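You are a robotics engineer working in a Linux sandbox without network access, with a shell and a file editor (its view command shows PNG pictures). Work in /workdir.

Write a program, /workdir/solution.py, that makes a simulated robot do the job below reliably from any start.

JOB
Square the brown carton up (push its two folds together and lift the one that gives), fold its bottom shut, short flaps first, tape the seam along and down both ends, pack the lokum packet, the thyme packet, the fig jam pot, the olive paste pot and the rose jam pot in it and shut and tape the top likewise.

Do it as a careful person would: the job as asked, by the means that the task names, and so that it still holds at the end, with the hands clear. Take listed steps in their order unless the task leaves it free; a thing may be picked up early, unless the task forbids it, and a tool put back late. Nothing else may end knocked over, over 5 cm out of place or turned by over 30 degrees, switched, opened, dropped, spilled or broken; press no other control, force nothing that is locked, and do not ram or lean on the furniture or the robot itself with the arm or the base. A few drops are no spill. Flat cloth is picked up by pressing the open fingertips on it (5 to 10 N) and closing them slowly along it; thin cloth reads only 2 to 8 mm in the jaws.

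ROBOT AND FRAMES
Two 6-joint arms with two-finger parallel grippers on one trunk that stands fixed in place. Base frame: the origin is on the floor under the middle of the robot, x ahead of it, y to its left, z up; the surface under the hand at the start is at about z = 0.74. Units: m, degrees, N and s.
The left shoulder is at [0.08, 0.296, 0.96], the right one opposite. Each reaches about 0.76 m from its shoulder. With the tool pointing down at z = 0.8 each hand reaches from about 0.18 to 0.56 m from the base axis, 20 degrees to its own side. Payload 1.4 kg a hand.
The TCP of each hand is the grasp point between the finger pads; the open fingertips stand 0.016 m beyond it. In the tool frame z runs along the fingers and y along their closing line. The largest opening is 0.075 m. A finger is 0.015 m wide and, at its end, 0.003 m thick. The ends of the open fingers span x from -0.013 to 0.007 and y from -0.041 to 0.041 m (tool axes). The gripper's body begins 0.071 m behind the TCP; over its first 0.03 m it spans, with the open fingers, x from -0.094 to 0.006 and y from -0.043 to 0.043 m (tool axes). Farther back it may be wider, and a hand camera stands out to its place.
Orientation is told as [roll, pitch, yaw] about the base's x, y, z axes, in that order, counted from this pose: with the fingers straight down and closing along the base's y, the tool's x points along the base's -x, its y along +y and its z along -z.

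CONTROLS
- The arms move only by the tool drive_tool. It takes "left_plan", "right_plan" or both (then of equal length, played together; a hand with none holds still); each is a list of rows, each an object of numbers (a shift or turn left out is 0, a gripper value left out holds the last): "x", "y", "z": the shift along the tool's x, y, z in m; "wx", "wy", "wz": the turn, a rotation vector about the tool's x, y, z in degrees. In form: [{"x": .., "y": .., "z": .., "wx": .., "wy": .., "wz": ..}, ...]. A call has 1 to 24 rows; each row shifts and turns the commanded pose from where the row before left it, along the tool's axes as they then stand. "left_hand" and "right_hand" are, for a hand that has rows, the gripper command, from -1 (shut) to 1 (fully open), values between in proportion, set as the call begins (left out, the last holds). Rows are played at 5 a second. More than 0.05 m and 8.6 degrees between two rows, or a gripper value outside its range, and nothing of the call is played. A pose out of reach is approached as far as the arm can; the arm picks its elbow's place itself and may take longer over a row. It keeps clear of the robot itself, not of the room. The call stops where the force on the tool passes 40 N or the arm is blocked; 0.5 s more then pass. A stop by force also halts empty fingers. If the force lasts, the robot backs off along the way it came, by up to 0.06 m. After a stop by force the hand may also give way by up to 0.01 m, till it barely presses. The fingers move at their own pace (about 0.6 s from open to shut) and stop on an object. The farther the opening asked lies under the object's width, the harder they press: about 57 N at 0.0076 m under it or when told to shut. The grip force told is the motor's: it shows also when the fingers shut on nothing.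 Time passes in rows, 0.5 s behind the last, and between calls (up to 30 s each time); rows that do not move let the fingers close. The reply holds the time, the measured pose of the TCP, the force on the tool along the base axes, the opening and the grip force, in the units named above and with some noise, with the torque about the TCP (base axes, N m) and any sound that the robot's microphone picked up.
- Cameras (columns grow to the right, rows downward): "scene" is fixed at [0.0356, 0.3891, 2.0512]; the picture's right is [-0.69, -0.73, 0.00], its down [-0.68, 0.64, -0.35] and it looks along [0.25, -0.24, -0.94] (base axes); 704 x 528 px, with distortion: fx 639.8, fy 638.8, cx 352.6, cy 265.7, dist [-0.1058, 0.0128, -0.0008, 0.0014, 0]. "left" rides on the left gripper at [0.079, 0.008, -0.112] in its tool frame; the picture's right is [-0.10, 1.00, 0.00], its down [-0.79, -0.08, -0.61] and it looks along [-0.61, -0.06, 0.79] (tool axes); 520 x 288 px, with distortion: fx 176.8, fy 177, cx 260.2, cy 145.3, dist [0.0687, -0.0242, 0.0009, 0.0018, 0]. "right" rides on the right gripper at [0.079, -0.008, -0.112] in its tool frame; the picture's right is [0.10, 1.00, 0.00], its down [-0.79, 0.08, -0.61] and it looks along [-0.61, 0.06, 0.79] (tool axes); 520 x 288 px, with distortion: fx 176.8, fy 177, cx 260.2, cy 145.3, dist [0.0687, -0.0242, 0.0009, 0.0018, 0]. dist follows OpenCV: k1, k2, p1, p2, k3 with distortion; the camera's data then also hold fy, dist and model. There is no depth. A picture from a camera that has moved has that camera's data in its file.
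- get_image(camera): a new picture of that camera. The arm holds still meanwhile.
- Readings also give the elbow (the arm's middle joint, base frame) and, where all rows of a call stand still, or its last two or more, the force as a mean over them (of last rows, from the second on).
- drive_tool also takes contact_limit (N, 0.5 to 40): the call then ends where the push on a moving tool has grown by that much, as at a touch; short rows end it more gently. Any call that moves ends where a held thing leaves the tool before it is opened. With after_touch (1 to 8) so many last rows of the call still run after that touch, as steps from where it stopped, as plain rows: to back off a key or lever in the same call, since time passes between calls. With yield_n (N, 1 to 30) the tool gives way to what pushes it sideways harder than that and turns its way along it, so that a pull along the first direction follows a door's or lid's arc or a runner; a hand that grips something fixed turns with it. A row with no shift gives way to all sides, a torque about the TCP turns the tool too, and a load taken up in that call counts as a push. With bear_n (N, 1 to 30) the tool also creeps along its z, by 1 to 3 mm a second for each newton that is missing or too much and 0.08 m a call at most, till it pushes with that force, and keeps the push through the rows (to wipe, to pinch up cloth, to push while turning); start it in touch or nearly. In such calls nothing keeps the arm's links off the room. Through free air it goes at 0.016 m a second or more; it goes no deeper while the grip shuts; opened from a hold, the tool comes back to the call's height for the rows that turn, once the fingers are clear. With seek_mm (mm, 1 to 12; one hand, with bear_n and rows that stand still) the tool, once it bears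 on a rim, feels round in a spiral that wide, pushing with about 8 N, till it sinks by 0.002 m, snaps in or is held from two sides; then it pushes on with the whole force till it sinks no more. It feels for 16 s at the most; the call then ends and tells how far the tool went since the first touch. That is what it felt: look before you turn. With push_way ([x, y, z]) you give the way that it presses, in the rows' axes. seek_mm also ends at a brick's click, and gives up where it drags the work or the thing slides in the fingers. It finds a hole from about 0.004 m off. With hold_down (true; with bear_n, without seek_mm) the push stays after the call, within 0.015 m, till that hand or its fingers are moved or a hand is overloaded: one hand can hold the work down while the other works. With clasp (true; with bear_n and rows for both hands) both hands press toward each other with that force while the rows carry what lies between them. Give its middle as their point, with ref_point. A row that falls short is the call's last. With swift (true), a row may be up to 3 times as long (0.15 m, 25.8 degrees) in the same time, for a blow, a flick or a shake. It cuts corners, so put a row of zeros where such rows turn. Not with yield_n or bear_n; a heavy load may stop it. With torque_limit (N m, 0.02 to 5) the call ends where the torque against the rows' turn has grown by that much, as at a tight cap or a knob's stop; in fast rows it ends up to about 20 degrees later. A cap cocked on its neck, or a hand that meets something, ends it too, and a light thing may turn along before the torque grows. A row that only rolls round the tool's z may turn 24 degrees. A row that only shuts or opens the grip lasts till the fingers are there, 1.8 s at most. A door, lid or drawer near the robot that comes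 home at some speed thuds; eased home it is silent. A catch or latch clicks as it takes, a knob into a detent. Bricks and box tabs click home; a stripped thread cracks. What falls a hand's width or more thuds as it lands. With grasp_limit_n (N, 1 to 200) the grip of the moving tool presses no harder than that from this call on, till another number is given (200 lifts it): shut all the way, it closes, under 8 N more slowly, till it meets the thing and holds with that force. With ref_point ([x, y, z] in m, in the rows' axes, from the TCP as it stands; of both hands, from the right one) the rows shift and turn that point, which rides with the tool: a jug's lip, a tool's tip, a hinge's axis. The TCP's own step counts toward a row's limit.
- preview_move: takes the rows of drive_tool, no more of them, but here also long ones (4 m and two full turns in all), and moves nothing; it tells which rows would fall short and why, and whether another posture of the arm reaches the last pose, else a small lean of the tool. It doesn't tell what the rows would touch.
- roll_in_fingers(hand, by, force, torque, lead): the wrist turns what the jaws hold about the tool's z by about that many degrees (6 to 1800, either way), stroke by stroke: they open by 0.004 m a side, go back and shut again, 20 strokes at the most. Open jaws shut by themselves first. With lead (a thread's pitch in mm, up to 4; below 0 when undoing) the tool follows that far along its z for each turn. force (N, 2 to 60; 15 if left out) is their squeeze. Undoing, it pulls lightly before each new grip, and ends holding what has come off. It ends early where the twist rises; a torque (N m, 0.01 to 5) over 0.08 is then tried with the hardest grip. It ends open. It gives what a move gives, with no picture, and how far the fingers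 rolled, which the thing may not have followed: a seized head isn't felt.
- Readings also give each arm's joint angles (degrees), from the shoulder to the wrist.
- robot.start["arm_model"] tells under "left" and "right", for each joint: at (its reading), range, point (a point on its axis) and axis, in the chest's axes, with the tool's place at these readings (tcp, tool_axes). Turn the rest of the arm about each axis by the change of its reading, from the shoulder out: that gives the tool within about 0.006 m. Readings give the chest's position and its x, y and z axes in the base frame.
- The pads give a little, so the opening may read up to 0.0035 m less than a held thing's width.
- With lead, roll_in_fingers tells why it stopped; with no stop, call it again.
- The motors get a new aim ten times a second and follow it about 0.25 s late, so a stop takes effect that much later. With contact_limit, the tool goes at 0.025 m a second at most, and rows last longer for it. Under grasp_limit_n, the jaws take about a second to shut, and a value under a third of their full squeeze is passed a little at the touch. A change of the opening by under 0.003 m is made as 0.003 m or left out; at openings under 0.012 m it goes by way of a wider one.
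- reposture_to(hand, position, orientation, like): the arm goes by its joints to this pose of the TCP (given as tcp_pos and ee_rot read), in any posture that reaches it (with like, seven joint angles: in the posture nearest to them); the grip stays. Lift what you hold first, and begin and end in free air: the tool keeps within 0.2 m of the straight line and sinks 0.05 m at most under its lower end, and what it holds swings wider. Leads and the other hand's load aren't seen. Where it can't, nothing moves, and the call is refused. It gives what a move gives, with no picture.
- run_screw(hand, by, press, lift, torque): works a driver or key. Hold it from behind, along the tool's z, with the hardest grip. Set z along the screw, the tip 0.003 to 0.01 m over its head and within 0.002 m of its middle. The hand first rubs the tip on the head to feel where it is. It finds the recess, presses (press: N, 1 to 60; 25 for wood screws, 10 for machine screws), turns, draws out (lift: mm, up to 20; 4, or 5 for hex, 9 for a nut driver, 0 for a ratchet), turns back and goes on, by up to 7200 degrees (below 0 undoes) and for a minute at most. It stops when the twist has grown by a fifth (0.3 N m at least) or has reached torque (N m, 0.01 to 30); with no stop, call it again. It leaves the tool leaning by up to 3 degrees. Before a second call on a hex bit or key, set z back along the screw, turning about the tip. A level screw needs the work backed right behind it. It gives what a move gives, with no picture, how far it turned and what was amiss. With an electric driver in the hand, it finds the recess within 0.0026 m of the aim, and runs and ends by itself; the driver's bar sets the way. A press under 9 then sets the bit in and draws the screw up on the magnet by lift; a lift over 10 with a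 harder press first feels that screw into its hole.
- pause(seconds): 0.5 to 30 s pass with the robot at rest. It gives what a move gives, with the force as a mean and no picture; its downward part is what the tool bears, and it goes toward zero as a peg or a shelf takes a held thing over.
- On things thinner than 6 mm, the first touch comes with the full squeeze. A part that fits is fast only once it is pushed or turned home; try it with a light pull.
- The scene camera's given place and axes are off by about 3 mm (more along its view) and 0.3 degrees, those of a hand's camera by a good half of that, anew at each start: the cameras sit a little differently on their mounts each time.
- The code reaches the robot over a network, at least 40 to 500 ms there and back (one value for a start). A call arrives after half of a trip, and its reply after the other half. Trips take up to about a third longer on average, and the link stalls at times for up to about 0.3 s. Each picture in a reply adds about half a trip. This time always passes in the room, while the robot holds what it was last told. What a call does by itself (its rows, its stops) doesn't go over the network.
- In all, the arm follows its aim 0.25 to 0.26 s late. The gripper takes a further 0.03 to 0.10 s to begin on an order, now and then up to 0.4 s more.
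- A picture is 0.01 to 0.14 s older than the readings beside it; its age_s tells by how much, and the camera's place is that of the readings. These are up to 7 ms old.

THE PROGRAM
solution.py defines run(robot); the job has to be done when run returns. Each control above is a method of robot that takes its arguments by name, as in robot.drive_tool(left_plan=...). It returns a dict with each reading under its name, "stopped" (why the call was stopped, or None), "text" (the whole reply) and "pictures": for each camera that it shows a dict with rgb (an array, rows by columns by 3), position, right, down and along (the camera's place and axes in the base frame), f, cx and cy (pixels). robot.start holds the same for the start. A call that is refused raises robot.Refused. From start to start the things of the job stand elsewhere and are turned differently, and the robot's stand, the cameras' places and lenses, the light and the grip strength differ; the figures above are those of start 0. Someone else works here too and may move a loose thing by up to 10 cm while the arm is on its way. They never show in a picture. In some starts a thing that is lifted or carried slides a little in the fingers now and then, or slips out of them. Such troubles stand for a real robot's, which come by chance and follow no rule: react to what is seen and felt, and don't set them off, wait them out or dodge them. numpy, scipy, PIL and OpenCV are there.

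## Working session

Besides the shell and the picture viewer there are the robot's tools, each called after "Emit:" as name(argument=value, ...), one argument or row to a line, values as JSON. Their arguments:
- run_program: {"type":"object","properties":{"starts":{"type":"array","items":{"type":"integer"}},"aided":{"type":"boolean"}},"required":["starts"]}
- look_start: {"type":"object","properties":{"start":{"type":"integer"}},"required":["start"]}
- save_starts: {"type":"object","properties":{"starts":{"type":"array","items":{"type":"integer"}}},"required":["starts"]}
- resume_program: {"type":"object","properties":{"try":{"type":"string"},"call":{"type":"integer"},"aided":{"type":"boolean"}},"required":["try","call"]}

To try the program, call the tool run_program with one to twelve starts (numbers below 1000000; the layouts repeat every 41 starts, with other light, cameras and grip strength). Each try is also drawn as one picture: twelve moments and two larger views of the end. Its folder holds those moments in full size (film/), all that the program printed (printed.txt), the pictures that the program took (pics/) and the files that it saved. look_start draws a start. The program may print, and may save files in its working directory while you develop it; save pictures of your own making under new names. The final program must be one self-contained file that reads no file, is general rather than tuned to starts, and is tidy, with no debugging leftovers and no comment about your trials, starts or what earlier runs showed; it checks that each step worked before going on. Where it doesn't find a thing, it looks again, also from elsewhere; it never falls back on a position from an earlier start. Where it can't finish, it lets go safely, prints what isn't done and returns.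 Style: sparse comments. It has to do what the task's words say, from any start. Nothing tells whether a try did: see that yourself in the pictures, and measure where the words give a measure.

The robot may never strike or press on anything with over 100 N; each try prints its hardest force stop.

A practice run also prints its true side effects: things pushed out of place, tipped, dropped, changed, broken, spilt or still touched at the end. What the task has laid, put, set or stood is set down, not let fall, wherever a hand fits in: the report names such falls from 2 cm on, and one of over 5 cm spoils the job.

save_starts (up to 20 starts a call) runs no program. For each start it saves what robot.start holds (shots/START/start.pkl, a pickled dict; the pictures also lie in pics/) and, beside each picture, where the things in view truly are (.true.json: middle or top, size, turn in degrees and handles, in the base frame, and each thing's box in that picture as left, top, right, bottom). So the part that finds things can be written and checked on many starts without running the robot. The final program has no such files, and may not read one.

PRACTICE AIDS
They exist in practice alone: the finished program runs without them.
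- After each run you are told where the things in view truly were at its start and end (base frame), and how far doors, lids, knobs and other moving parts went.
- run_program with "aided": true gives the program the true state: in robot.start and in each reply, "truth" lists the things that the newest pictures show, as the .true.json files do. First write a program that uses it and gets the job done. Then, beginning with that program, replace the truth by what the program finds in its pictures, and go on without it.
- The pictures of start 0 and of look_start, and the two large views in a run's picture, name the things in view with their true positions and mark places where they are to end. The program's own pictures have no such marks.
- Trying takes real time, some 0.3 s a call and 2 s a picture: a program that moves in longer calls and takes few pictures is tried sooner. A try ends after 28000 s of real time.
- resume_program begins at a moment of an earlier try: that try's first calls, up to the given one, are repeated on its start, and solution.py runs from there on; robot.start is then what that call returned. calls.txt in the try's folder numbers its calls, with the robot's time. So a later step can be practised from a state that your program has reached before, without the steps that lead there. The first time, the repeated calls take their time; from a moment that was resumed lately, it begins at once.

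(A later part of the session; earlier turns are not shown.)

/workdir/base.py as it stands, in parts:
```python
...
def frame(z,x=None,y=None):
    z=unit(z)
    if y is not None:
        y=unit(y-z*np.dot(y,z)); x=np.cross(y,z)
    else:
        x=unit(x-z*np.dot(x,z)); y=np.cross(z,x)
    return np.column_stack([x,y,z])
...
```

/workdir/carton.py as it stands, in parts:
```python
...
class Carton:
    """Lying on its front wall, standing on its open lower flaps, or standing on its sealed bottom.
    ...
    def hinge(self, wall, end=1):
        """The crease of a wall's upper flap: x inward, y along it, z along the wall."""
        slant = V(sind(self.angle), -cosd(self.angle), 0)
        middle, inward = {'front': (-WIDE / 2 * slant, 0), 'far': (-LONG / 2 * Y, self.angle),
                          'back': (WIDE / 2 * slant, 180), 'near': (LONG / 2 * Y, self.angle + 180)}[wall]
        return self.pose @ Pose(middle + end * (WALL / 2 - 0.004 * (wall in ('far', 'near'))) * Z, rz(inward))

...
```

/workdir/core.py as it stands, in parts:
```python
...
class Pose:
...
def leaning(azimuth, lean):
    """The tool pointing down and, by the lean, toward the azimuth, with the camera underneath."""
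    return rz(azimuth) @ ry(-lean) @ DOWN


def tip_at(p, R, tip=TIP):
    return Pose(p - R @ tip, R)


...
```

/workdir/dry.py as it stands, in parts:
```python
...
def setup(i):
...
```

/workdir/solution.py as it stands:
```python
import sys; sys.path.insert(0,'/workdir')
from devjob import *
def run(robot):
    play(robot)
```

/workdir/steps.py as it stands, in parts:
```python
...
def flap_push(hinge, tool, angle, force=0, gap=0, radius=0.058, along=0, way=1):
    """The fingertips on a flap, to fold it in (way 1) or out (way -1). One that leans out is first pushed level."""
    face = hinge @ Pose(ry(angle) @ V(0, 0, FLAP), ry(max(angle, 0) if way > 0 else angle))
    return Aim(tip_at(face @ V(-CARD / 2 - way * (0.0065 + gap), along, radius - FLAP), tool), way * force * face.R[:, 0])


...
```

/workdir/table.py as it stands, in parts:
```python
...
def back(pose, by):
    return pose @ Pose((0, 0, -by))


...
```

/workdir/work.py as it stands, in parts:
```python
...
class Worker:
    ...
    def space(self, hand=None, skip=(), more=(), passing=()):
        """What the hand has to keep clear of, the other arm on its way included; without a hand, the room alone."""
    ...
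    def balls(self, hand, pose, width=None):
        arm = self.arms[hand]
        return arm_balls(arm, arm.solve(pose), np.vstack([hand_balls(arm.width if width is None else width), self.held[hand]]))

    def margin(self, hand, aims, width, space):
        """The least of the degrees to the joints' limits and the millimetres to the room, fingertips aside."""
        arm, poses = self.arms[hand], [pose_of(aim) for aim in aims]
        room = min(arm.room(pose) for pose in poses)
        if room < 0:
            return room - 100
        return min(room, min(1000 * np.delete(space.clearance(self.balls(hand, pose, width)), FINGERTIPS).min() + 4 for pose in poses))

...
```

```bash
cd /workdir; for s in 13 4; do sed -n '/== 3/,$p' runs/071_start$s/log.txt | grep -E 'see|swp|note' | cut -c1-110 | sed 's/err //; s/  */ /g' | awk '/crease back/{p=1} {a[NR]=$0} END{for(i=1;i<=NR;i++) print a[i]}' | sed -n '/crease half/,$p' | head -36; done; sed -n '/crease back/,/crease front/p' runs/069_start34/log.txt | cut -c1-110
```

```text
#317 note crease half o(420 -81 56.4) 87 -2,95,50,95 0
#323 see fold_longs o(420 -81 56.5) 87 -2,96,24,96 [4, -5] [0. 0.] 
#325 swp 36 l[-2,-1,1][-1,0,-1] r[-2,0,-4][1,0,-4] gap 19
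#326 swp 50 l[-3,-1,2][-2,0,-3] r[-1,0,-4][1,0,-4] gap 12
#327 swp 65 l[-3,0,6][-1,1,-4] r[-1,1,-4][1,0,-4] gap 20
#328 swp 78 l[-3,0,2][0,1,-6] r[0,0,-5][1,0,-4] gap 32
#329 swp 88 l[0,2,-10][2,1,-7] r[0,0,-5][1,0,-4] gap 42
#330 swp 88 l[1,1,-10][2,1,-6] r[0,0,-5][1,0,-4] gap 41
#331 note crease back o(419 -81 56.5) 87 -2,99,91,98 0
#338 see fold_longs o(419 -82 56.5) 87 -2,98,91,97 [5, -4] [-0. -1.] 
#340 swp 6 r[0,-2,0][1,0,0] l[-2,1,-9][-1,0,-10] gap 124
#341 swp 14 r[-2,1,-2][3,0,-1] l[-2,1,-9][-1,0,-10] gap 110
#342 swp 24 r[-5,1,-2][4,0,-1] l[-2,2,-9][-2,0,-10] gap 97
#343 swp 36 r[-9,2,-6][5,0,-2] l[0,1,-10][-1,0,-10] gap 84
#344 swp 50 r[4,0,-5][5,0,-3] l[2,3,-21][-1,-1,-10] gap 70
#345 swp 65 r[-3,0,-4][3,0,-2] l[2,2,-21][-1,-1,-10] gap 63
#346 swp 78 r[-5,0,-2][2,0,-2] l[3,2,-22][-2,-2,-10] gap 59
#347 swp 88 r[-7,1,-4][1,0,-3] l[4,2,-23][-2,-3,-10] gap 55
#348 swp 88 r[-4,0,-5][2,0,-3] l[2,1,-25][-3,-4,-10] gap 48
#349 note crease front o(447 -40 59.5) 87 6,96,90,94 0
#354 see fold_longs o(446 -41 59.7) 87 2,96,53,94 [-26, -49] [-1. -2.] BAD o(420 -90 58.9) 85 50,92,42,96 
#287 note crease half o(413 -88 55.1) 87 -1,99,51,98 0
#293 see fold_longs o(413 -88 54.6) 87 -1,100,25,98 [0, 4] [ 1. -1.] 
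#295 swp 36 l[1,-1,-1][-1,0,-1] r[2,0,-4][1,0,-4] gap 17
#296 swp 50 l[0,-1,2][-2,0,-2] r[2,0,-4][1,0,-4] gap 9
#297 swp 65 l[-1,-1,3][-2,0,-4] r[2,0,-4][0,0,-4] gap 14
#298 swp 78 l[-3,-1,4][-1,1,-6] r[2,-1,-4][0,0,-4] gap 31
#299 swp 88 l[-1,2,-8][0,1,-7] r[1,-1,-4][-1,0,-4] gap 43
#300 swp 88 l[-1,2,-9][1,1,-6] r[1,-1,-4][-1,0,-4] gap 44
#301 note crease back o(411 -90 54.7) 87 -2,101,91,99 0
#308 see fold_longs o(411 -90 54.6) 87 -2,97,90,95 [1, 7] [0. 0.] 
#310 swp 6 r[2,-2,3][1,0,0] l[-1,2,-8][-1,0,-10] gap 126
#311 swp 14 r[-2,0,0][3,0,-1] l[-1,2,-8][-1,0,-10] gap 112
#312 swp 24 r[-6,2,-6][4,0,-3] l[-1,2,-8][-2,-1,-10] gap 97
#313 swp 36 r[-8,1,-4][5,0,-3] l[2,1,-8][-2,-1,-10] gap 85
#314 swp 50 r[-10,3,-7][5,0,-4] l[3,0,-9][-2,-1,-10] gap 69
#315 swp 50 r[-7,1,-7][6,0,-3] l[3,-1,-9][-3,-2,-10] gap 64
#316 swp 65 r[10,-5,3][6,0,-3] l[2,0,-18][-3,-2,-10] gap 53
#317 swp 78 r[2,0,-3][3,1,-3] l[1,0,-18][-3,-2,-10] gap 53
#318 swp 88 r[1,0,3][1,1,-2] l[1,0,-19][-2,-2,-10] gap 56
#319 swp 88 r[0,1,3][1,1,-3] l[0,0,-19][-2,-2,-10] gap 55
#320 note crease front o(436 -54 55.4) 87 2,95,90,93 10
#325 see fold_longs o(421 -75 55.6) 87 2,90,53,89 [-4, 0] [0. 0.] BAD o(417 -76 56.1) 88 50,99,54,95 
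#615 note crease back s(420 -88 45.7) 93 -2,98,91,100 0
#622 see fold_longs s(420 -88 45.7) 93 -2,91,90,93 err [-3, 3] [-0.  0.]  
#624 swp 6 r[1,-2,0][1,0,0] l[-4,2,-7][-1,0,-10] gap 114
#625 swp 14 r[-2,0,-2][2,0,0] l[-3,1,-7][-1,0,-10] gap 101
#626 swp 24 r[-7,2,-4][4,0,-1] l[-3,2,-7][-1,0,-10] gap 89
#627 swp 36 r[-10,2,-5][4,0,-2] l[-4,2,-8][0,0,-10] gap 78
#628 swp 36 r[-4,-1,-4][6,0,-2] l[-2,1,-8][0,0,-10] gap 76
#629 swp 50 r[-3,-1,-2][5,1,-2] l[-2,1,-7][1,0,-10] gap 66
#630 swp 65 r[0,0,0][5,1,-4] l[0,1,-7][1,0,-10] gap 60
#631 swp 78 r[2,0,3][4,1,-5] l[1,1,-7][2,-1,-10] gap 58
#632 swp 88 r[3,-1,3][3,1,-6] l[1,1,-7][2,-1,-10] gap 61
#633 swp 88 r[4,0,1][3,1,-6] l[1,1,-7][2,-1,-10] gap 61
#634 note crease front s(425 -86 48.0) 93 81,90,90,91 0
```

```bash
cd /workdir
cat > t/g1.py <<'EOF'
from dry import *
import os; os.makedirs('/tmp/dry',exist_ok=True); os.chdir('/tmp/dry')
job=setup(34)
def gap(A,B): return mm((np.linalg.norm(A[:,None,:3]-B[:,:3],axis=2)-A[:,None,3]-B[:,3]).min())
for st,spot in [('open',(.42,-.08,56)),('sealed',(.42,-.08,46))]:
  c=job.carton=Carton(st,[*spot,88,0,90,90,90])
  L=job.balls('left',flap_push(c.hinge('back'),c.frame.R@leaning(-145,55)@rz(-70),89,0,0,.049,-.005).pose,0)
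  sp=job.space(skip=['carton','tray',*GOODS])
  for hand in SIDE:
    out=[]
    for along,lean,flip in product((.076,.05,0,-.05,-.076),range(-80,81,10),(1,-1)):
        if abs(lean)>45 and along*lean>-3: continue
        P=[back(c.hinge('front')@Pose(R=ry(a))@tip_at(V(-CARD/2,along,.052),rx(lean)@rz(90*flip)@DOWN),o) for a,o in((0,.045),(0,0),(28,.05),(52,0))]
        out.append((round(job.margin(hand,P,.03,sp)),along,lean,flip,min(gap(L,job.balls(hand,p,.03)) for p in P) if hand=='right' else ''))
    out.sort(reverse=True); print(st,hand,out[:7])
EOF
python t/g1.py 2>&1 | tail -20
```

```text
open left [(38, 0.076, -50, -1, ''), (38, 0.05, -60, -1, ''), (32, 0.076, -60, -1, ''), (32, 0.05, -70, -1, ''), (30, 0.076, -40, -1, ''), (27, 0.05, -40, -1, ''), (26, 0.076, -70, -1, '')]
open right [(-118, 0.05, -70, 1, 8), (-119, 0.05, -80, 1, 8), (-121, 0.05, -60, 1, 5), (-122, 0.076, -70, 1, 16), (-123, 0.076, -80, 1, 25), (-124, 0.076, -60, 1, 14), (-124, -0.076, -40, 1, -38)]
sealed left [(40, 0.076, -40, -1, ''), (37, 0.076, -50, -1, ''), (37, 0.05, -40, -1, ''), (33, 0.076, -30, -1, ''), (30, 0, -40, -1, ''), (29, 0.05, -30, -1, ''), (26, 0.05, -60, -1, '')]
sealed right [(-124, 0.05, -70, 1, 8), (-124, 0.05, -80, 1, 8), (-125, -0.076, -40, 1, -46), (-126, 0.05, -60, 1, 5), (-127, -0.05, -40, 1, -40), (-128, 0.076, -70, 1, 16), (-129, 0.076, -80, 1, 25)]
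```

```bash
cd /workdir && wc -l *.py
```

```text
   140 base.py
    57 carton.py
    31 carton_old.py
   390 core.py
    41 dev.py
   103 devjob.py
    67 dry.py
     4 ed.py
   133 eyes.py
    63 fitflat.py
    63 harness.py
   481 job.py
    26 kin.py
   121 lab.py
    97 plan.py
    17 pn.py
    20 pv.py
    97 room.py
   278 sight.py
     4 solution.py
   506 steps.py
    27 t.py
   216 table.py
    25 truecam.py
   249 work.py
  3256 total
```

```bash
cd /workdir && cat core.py carton.py
```

```text
import re
from functools import lru_cache, partial
from itertools import product

import numpy as np
import cv2
from scipy import ndimage as ndi
from scipy.optimize import least_squares
from scipy.spatial.transform import Rotation

X, Y, Z = np.eye(3)
TABLE = 0.74
SIDE = {'left': 1, 'right': -1}


class Trouble(Exception):
    pass


def V(*a):
    return np.array(a, float)


def unit(v):
    return np.asarray(v, float) / np.linalg.norm(v)


def sind(a):
    return np.sin(np.radians(a))


def cosd(a):
    return np.cos(np.radians(a))


def wrap(a, period=360):
    return (a + period / 2) % period - period / 2


def heading(v):
    return np.degrees(np.arctan2(v[1], v[0]))


def turn(v):
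    return cv2.Rodrigues(np.radians(np.asarray(v, float)))[0]


def turn_of(R):
    return Rotation.from_matrix(R).as_rotvec(degrees=True)


def rx(a):
    c, s = cosd(a), sind(a)
    return np.array([[1, 0, 0], [0, c, -s], [0, s, c]])


def ry(a):
    c, s = cosd(a), sind(a)
    return np.array([[c, 0, s], [0, 1, 0], [-s, 0, c]])


def rz(a):
    c, s = cosd(a), sind(a)
    return np.array([[c, -s, 0], [s, c, 0], [0, 0, 1]])


def axes(z, x=None, y=None):
    z = unit(z)
    if y is None:
        y = np.cross(z, x)
    y = unit(y - z * np.dot(y, z))
    return np.column_stack([np.cross(y, z), y, z])


class Pose:
    def __init__(self, p=(0, 0, 0), R=np.eye(3)):
        self.p, self.R = np.array(p, float), np.array(R, float)

    def __matmul__(self, other):
        if isinstance(other, Pose):
            return Pose(self.p + self.R @ other.p, self.R @ other.R)
        return np.asarray(other, float) @ self.R.T + self.p

    def __add__(self, shift):
        return Pose(self.p + shift, self.R)

    def __sub__(self, shift):
        return Pose(self.p - shift, self.R)

    @property
    def yaw(self):
        return heading(self.R[:, 0])

    def inv(self):
        return Pose(-self.R.T @ self.p, self.R.T)

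    def toward(self, other, t):
        return Pose(self.p + t * (other.p - self.p), self.R @ turn(t * turn_of(self.R.T @ other.R)))

    def gap(self, other):
        return np.linalg.norm(self.p - other.p), np.linalg.norm(turn_of(self.R.T @ other.R))


# ---------------------------------------------------------------- arms

DOWN = np.diag([-1.0, 1.0, -1.0])
TIP = V(-0.003, 0, 0.016)
WRIST_TO_TCP = V(0.044, 0, 0.1664)
UPPER, FORE = 0.264, V(0.245, 0, 0.06)
LOW, HIGH = V(-148, -88, 2, -88, 2, -118), V(173, 118, 175, 88, 178, 118)
STIFFNESS = V(80, 80, 80, 10, 10, 10)
FRICTION = V(0.35, 0.6, 0.45, 0.42, 0.5, 0.42)
WEIGHTS = V(14.4, 9.6, 4.6, 3.9, 7.8)
FLEX, PLAY, LAG = V(0, 0.045, 0.01, 0.27, 0.25, 0.27), V(0, 0, 0, 0.17, 0.13, 0.1), V(0.15, 0.05, 0, 0, 0.05, 0.04)
# Joint offsets, the base's tilt and shift, and the camera's turn and shift on its mount.
ARM_SPREAD = V(0.7, 1, 1, 4, 2, 2, 0.5, 0.5, 0.012, 0.008, 0.008, 0.17, 0.17, 0.17, 0.002, 0.002, 0.002)


def leaning(azimuth, lean):
    """The tool pointing down and, by the lean, toward the azimuth, with the camera underneath."""
    return rz(azimuth) @ ry(-lean) @ DOWN


def tip_at(p, R, tip=TIP):
    return Pose(p - R @ tip, R)


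def chain(hand, q):
    """The tool's pose, and each joint's point and axis."""
    s = SIDE[hand]
    A = rz(-s * q[0])
    base = V(0.06, 0.3 * s, 0.96)
    shoulder = base + 0.02 * A[:, 0]
    elbow = shoulder + A @ ry(q[1]) @ V(0, 0, UPPER)
    knuckle = elbow + A @ ry(q[1] + q[2] - 90) @ FORE
    B = A @ ry(q[1] + q[2] + q[3] - 180)
    wrist = knuckle - 0.074 * B[:, 2]
    R = B @ rx(s * (q[4] - 90)) @ rz(s * q[5]) @ DOWN
    points = np.array([base, shoulder, elbow, knuckle, wrist, wrist])
    spins = np.array([-s * Z, A[:, 1], A[:, 1], A[:, 1], s * B[:, 0], -s * R[:, 2]])
    return Pose(wrist + R @ WRIST_TO_TCP, R), points, spins


def forward(hand, q):
    return chain(hand, q)[0]


def solve(hand, pose):
    """The joint angles for a pose, and the degrees left to the nearest limit."""
    s = SIDE[hand]
    w = pose.p - pose.R @ WRIST_TO_TCP - V(0.06, 0.3 * s, 0.96)
    swing = heading(w)
    M = rz(-swing) @ pose.R @ DOWN
    pitch = np.degrees(np.arctan2(M[0, 2], M[2, 2]))
    lean = -np.degrees(np.arcsin(np.clip(M[1, 2], -1, 1)))
    roll = np.degrees(np.arctan2(M[1, 0], M[1, 1]))
    r = np.hypot(w[0], w[1]) - 0.02 + 0.074 * sind(pitch)
    h = w[2] + 0.074 * cosd(pitch)
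    d, fore = np.hypot(r, h), np.linalg.norm(FORE)

    def corner(a, b, c):
        return np.degrees(np.arccos(np.clip((a * a + b * b - c * c) / (2 * a * b), -1, 1)))

    elbow = 180 - corner(UPPER, fore, d) + heading(FORE[[0, 2]])
    shoulder = np.degrees(np.arctan2(r, h)) - corner(UPPER, d, fore)
    q = V(-s * swing, shoulder, elbow, wrap(pitch + 180 - shoulder - elbow), 90 + s * lean, s * roll)
    return q, min((q - LOW).min(), (HIGH - q).min(), (0.509 - d) * 500)


def torques(hand, q, force, at=TIP):
    pose, points, spins = chain(hand, q)
    return np.cross(spins, pose @ at - points) @ force


def own_weight(hand, q):
    pose, points, spins = chain(hand, q)
    centres = np.vstack([(points[1:4] + points[2:5]) / 2, points[4], pose @ V(-0.04, 0, -0.09)])
    levers = centres[:, None] - points
    return WEIGHTS @ (np.tri(5, 6, 1) * (spins[:, 1] * levers[..., 0] - spins[:, 0] * levers[..., 1]))


class Aim:
    """A true pose of the tool, with the force that its point `at` is to exert."""

    def __init__(self, pose, force=(0, 0, 0), at=TIP):
        self.pose, self.force, self.at = pose, np.array(force, float), at


class Arm:
    astray = False

    def __init__(self, hand):
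        self.hand = hand
        self.errors = np.zeros(len(ARM_SPREAD))
        self.foot = V(0.06, 0.3 * SIDE[hand], 0.96)
        self.base = Pose()
        self.q = self.load = None
        self.lag = np.zeros(6)
        self.aim = Aim(Pose())

    def calibrate(self, errors):
        self.errors = errors
        self.base = Pose(self.foot + errors[8:11], turn([*errors[6:8], 0])) @ Pose(-self.foot)

    def read(self, reply):
        rot = Rotation.from_euler('xyz', reply[self.hand + '_ee_rot'], degrees=True).as_matrix()
        self.said = Pose(reply[self.hand + '_tcp_pos'], rot @ DOWN)
        q = np.delete(np.array(reply[self.hand + '_joint angles'], float), 2)
        if self.q is not None:
            self.lag = np.clip(self.lag + q - self.q, -LAG, LAG)
        self.q = q
        self.width = reply[self.hand + '_gripper_width']
        self.felt = np.array(reply[self.hand + '_ft_force'])

    def solve(self, pose):
        return solve(self.hand, self.base.inv() @ pose)[0]

    def forward(self, q):
        return self.base @ forward(self.hand, q)

    def effort(self, q, aim):
        """The joints' torques for the aim's force and for what the hand holds."""
        torque = torques(self.hand, q, aim.force, aim.at)
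        return torque + torques(self.hand, q, self.load[0] * Z, self.load[1]) if self.load else torque

    def give(self, q, effort):
        """How far the links stand off the motors under load."""
        torque = own_weight(self.hand, q) - effort
        return FLEX * torque + PLAY * np.tanh(torque / 0.1)

    @property
    def joints(self):
        return self.q + self.errors[:6] - self.lag + self.give(self.q, self.effort(self.q, self.aim))

    @property
    def pose(self):
        return self.forward(self.joints)

    @property
    def tip(self):
        return self.pose @ TIP

    def rebase(self):
        """Takes the present pose as the aim."""
        self.aim = Aim(Pose())
        self.aim = Aim(self.pose)
        self.wanted = self.q.copy()

    def restart(self):
        self.rebase()
        self.sent, self.astray = self.said, False
        self.drag, self.trim = np.zeros((2, 6))

    def lack(self, along=1):
        """The force that the hand still lacks to be at its aim."""
        pose, points, spins = chain(self.hand, self.joints)
        J = np.cross(spins, pose @ self.aim.at - points)
        miss = self.aim.pose @ self.aim.at - self.pose @ self.aim.at
        return np.linalg.solve(J.T @ (J / STIFFNESS[:, None]) + 3e-4 * np.eye(3), miss * along)

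    def command(self, aim, wanted, drag):
        """The motors' pose for an aim: offsets, friction and give are allowed for."""
        true = self.solve(aim.pose)
        effort = self.effort(true, aim)
        q = true - self.errors[:6] - self.give(true, effort)
        drag = np.clip(drag + 2 * (q - wanted), -FRICTION, FRICTION)
        motors = np.clip(q + drag + self.trim + np.degrees(effort / STIFFNESS), LOW + 0.5, HIGH - 0.5)
        motors[2] = max(motors[2], 31)
        return forward(self.hand, motors), q, drag

    def room(self, pose):
        """Degrees left to the nearest limit."""
        q, room = solve(self.hand, self.base.inv() @ pose)
        q = q - self.errors[:6]
        return min(room + 3, (q - LOW).min(), (HIGH - q).min(), (q[2] - 31) / 2)


def row(a, b):
    step = a.inv() @ b
    return dict(zip(('x', 'y', 'z', 'wx', 'wy', 'wz'), map(float, np.r_[step.p, turn_of(step.R)])))


class Rig:
    def __init__(self, robot):
        self.robot = robot
        self.arms = {hand: Arm(hand) for hand in SIDE}
        self.left, self.right = self.arms['left'], self.arms['right']
        self.take(robot.start)
        for arm in self.arms.values():
            arm.restart()

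    def take(self, reply):
        self.reply = reply
        for arm in self.arms.values():
            arm.read(reply)

    def between(self, hand, a, b, t, joints):
        if joints:
            arm = self.arms[hand]
            pose = arm.forward((1 - t) * arm.solve(a.pose) + t * arm.solve(b.pose))
        else:
            pose = a.pose.toward(b.pose, t)
        return Aim(pose, a.force + t * (b.force - a.force), b.at if b.force.any() else a.at)

    def move(self, left=None, right=None, speed=0.15, spin=35, joints=False, wait=0, grip=None, **options):
        """Takes the hands through their aims, both in step. False if the robot stopped short."""
        ways = {hand: [a if isinstance(a, Aim) else Aim(a) for a in (way if isinstance(way, list) else [way])]
                for hand, way in (('left', left), ('right', right)) if way is not None}
        state = {hand: (self.arms[hand].aim, self.arms[hand].sent, self.arms[hand].wanted, self.arms[hand].drag)
                 for hand in ways}
        steps = []
        for k in range(len(next(iter(ways.values())))):
            count = 1
            for hand, way in ways.items():
                shift, angle = state[hand][0].pose.gap(way[k].pose)
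                push = np.linalg.norm(state[hand][0].force - way[k].force)
                count = max(count, int(np.ceil(max(5 * shift / speed, 5 * angle / spin, push / 3) - 1e-6)))
            for _ in range(12):
                now, part = state, []
                for i in range(1, count + 1):
                    new = {}
                    for hand, way in ways.items():
                        aim = self.between(hand, state[hand][0], way[k], i / count, joints)
                        new[hand] = (aim,) + self.arms[hand].command(aim, *now[hand][2:])
                    part.append(({hand: row(now[hand][1], new[hand][1]) for hand in ways}, new))
                    worst = max(max(now[hand][1].gap(new[hand][1]) / V(0.048, 8.4)) for hand in ways)
                    now = new
                    if worst > 1:
                        break
                else:
                    break
                count = int(count * 1.3) + 1
            else:
                raise Trouble('the arm has no way there')
            steps += part
            state = now
        steps += [({hand: {'x': 0.0} for hand in ways}, state)] * wait
        size = int(np.ceil(len(steps) / np.ceil(len(steps) / 24)))
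        for first in range(0, len(steps), size):
            part = steps[first:first + size]
            call = {hand + '_plan': [rows[hand] for rows, _ in part] for hand in ways}
            call.update({hand + '_hand': float(np.clip(width / 0.0375 - 1, -1, 1)) for hand, width in (grip or {}).items()})
            self.take(self.robot.drive_tool(**call, **options))
            if self.reply['stopped']:
                for hand in ways:
                    self.arms[hand].restart()
                return False
            short = re.findall(r'(left|right) hand out of reach\D*(\d+).*?short by ([\d.]+) m and ([\d.]+)', self.reply['text'])
            for hand in ways:
                arm = self.arms[hand]
                for _, played in part[:int(short[0][1])] if short else part:
                    before = arm.sent
                    arm.aim, arm.sent, arm.wanted, arm.drag = played[hand]
                for name, _, shift, angle in short:
                    if name == hand:
                        length, turned = arm.sent.gap(before)
                        arm.sent = arm.sent.toward(before, min(1, (float(shift) + 0.003 * float(angle)) / (length + 0.003 * turned + 1e-9)))
                        arm.astray = True
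            if short:
                return False
        return True

    def anchor(self, hand):
        """In free air: makes the motors' aim known again after a row fell short."""
        arm = self.arms[hand]
        pose = arm.said
        rot = Rotation.from_matrix(pose.R @ DOWN).as_euler('xyz', degrees=True)
        try:
            self.take(self.robot.reposture_to(hand=hand, position=pose.p.tolist(), orientation=rot.tolist(),
                                              like=np.insert(arm.q, 2, 0).tolist()))
        except self.robot.Refused:
            return
        arm.restart()
        arm.sent = pose

    def jaws(self, hand, width, force=None):
        options = {} if force is None else {'grasp_limit_n': force}
        self.move(**{hand: self.arms[hand].aim}, wait=3 if force is None else 6, grip={hand: width}, **options)
        return self.arms[hand].width

    def settle(self, *hands):
        """In free air: takes out what is left of the joints' error."""
        for hand in hands:
            arm = self.arms[hand]
            error = arm.wanted - arm.q
            far = np.abs(error) > 0.15
            same = np.sign(error) == np.sign(arm.drag)
            arm.trim = np.clip(arm.trim + np.where(far & same, error, 0.5 * error * far), -1.5, 1.5)
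            arm.drag = np.where(far, np.sign(error) * FRICTION, arm.drag)
        self.move(**{hand: self.arms[hand].aim for hand in hands}, wait=1)
from core import *

# ---------------------------------------------------------------- the carton

LONG, WIDE, WALL, CARD, FLAP, SLOT = 0.2, 0.14, 0.102, 0.0035, 0.071, 0.003
WALLS = ('front', 'far', 'back', 'near')


def on_table(x, y, yaw):
    return Pose((x, y, TABLE), rz(yaw))


def place_of(pose):
    return V(*pose.p[:2], pose.yaw)


class Carton:
    """Lying on its front wall, standing on its open lower flaps, or standing on its sealed bottom.

    Standing, its x runs from the front wall to the back wall and its y from the far wall to the near wall.
    Its state is its place, the angle between its walls, and how far each upper flap is folded in.
    """

    def __init__(self, stance, state):
        self.stance, self.state = stance, np.array(state, float)
        self.place, self.angle = self.state[:3], self.state[3]
        self.flaps = dict(zip(WALLS, self.state[4:]))
        self.frame = on_table(*self.place)
        if stance == 'lying':
            self.pose = self.frame @ Pose((0, 0, CARD + WIDE * sind(self.angle) / 2), ry(-90))
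        else:
            self.pose = self.frame + (WALL / 2 + (FLAP if stance == 'open' else 0.0015)) * Z
        self.rim = self.pose.p[2] + WALL / 2 - TABLE

    def but(self, place=None, angle=None, keep=None, **flaps):
        """The same with some changes; the wall to keep stays where it is."""
        place, angle = self.place if place is None else place, self.angle if angle is None else angle
        new = Carton(self.stance, [*place, angle, *{**self.flaps, **flaps}.values()])
        return new.but(new.place + (self.hinge(keep).p - new.hinge(keep).p) * V(1, 1, 0)) if keep else new

    def hinge(self, wall, end=1):
        """The crease of a wall's upper flap: x inward, y along it, z along the wall."""
        slant = V(sind(self.angle), -cosd(self.angle), 0)
        middle, inward = {'front': (-WIDE / 2 * slant, 0), 'far': (-LONG / 2 * Y, self.angle),
                          'back': (WIDE / 2 * slant, 180), 'near': (LONG / 2 * Y, self.angle + 180)}[wall]
        return self.pose @ Pose(middle + end * (WALL / 2 - 0.004 * (wall in ('far', 'near'))) * Z, rz(inward))

    def plates(self):
        """Each wall with its upper and its lower flap, as poses and half sizes."""
        boxes = []
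        for wall, length in zip(WALLS, (LONG, WIDE, LONG, WIDE)):
            upper, lower = self.hinge(wall), self.hinge(wall, -1)
            height, flap = np.linalg.norm(upper.p - lower.p), V(CARD / 2, length / 2 - SLOT, FLAP / 2)
            boxes += [(lower @ Pose((-CARD / 2, 0, height / 2)), V(CARD / 2, length / 2, height / 2)),
                      (upper @ Pose(R=ry(self.flaps[wall])) @ Pose((-CARD / 2, 0, FLAP / 2)), flap),
                      (lower @ Pose(R=ry(-90 * (self.stance == 'sealed'))) @ Pose((-CARD / 2, 0, -FLAP / 2)), flap)]
        return boxes
```

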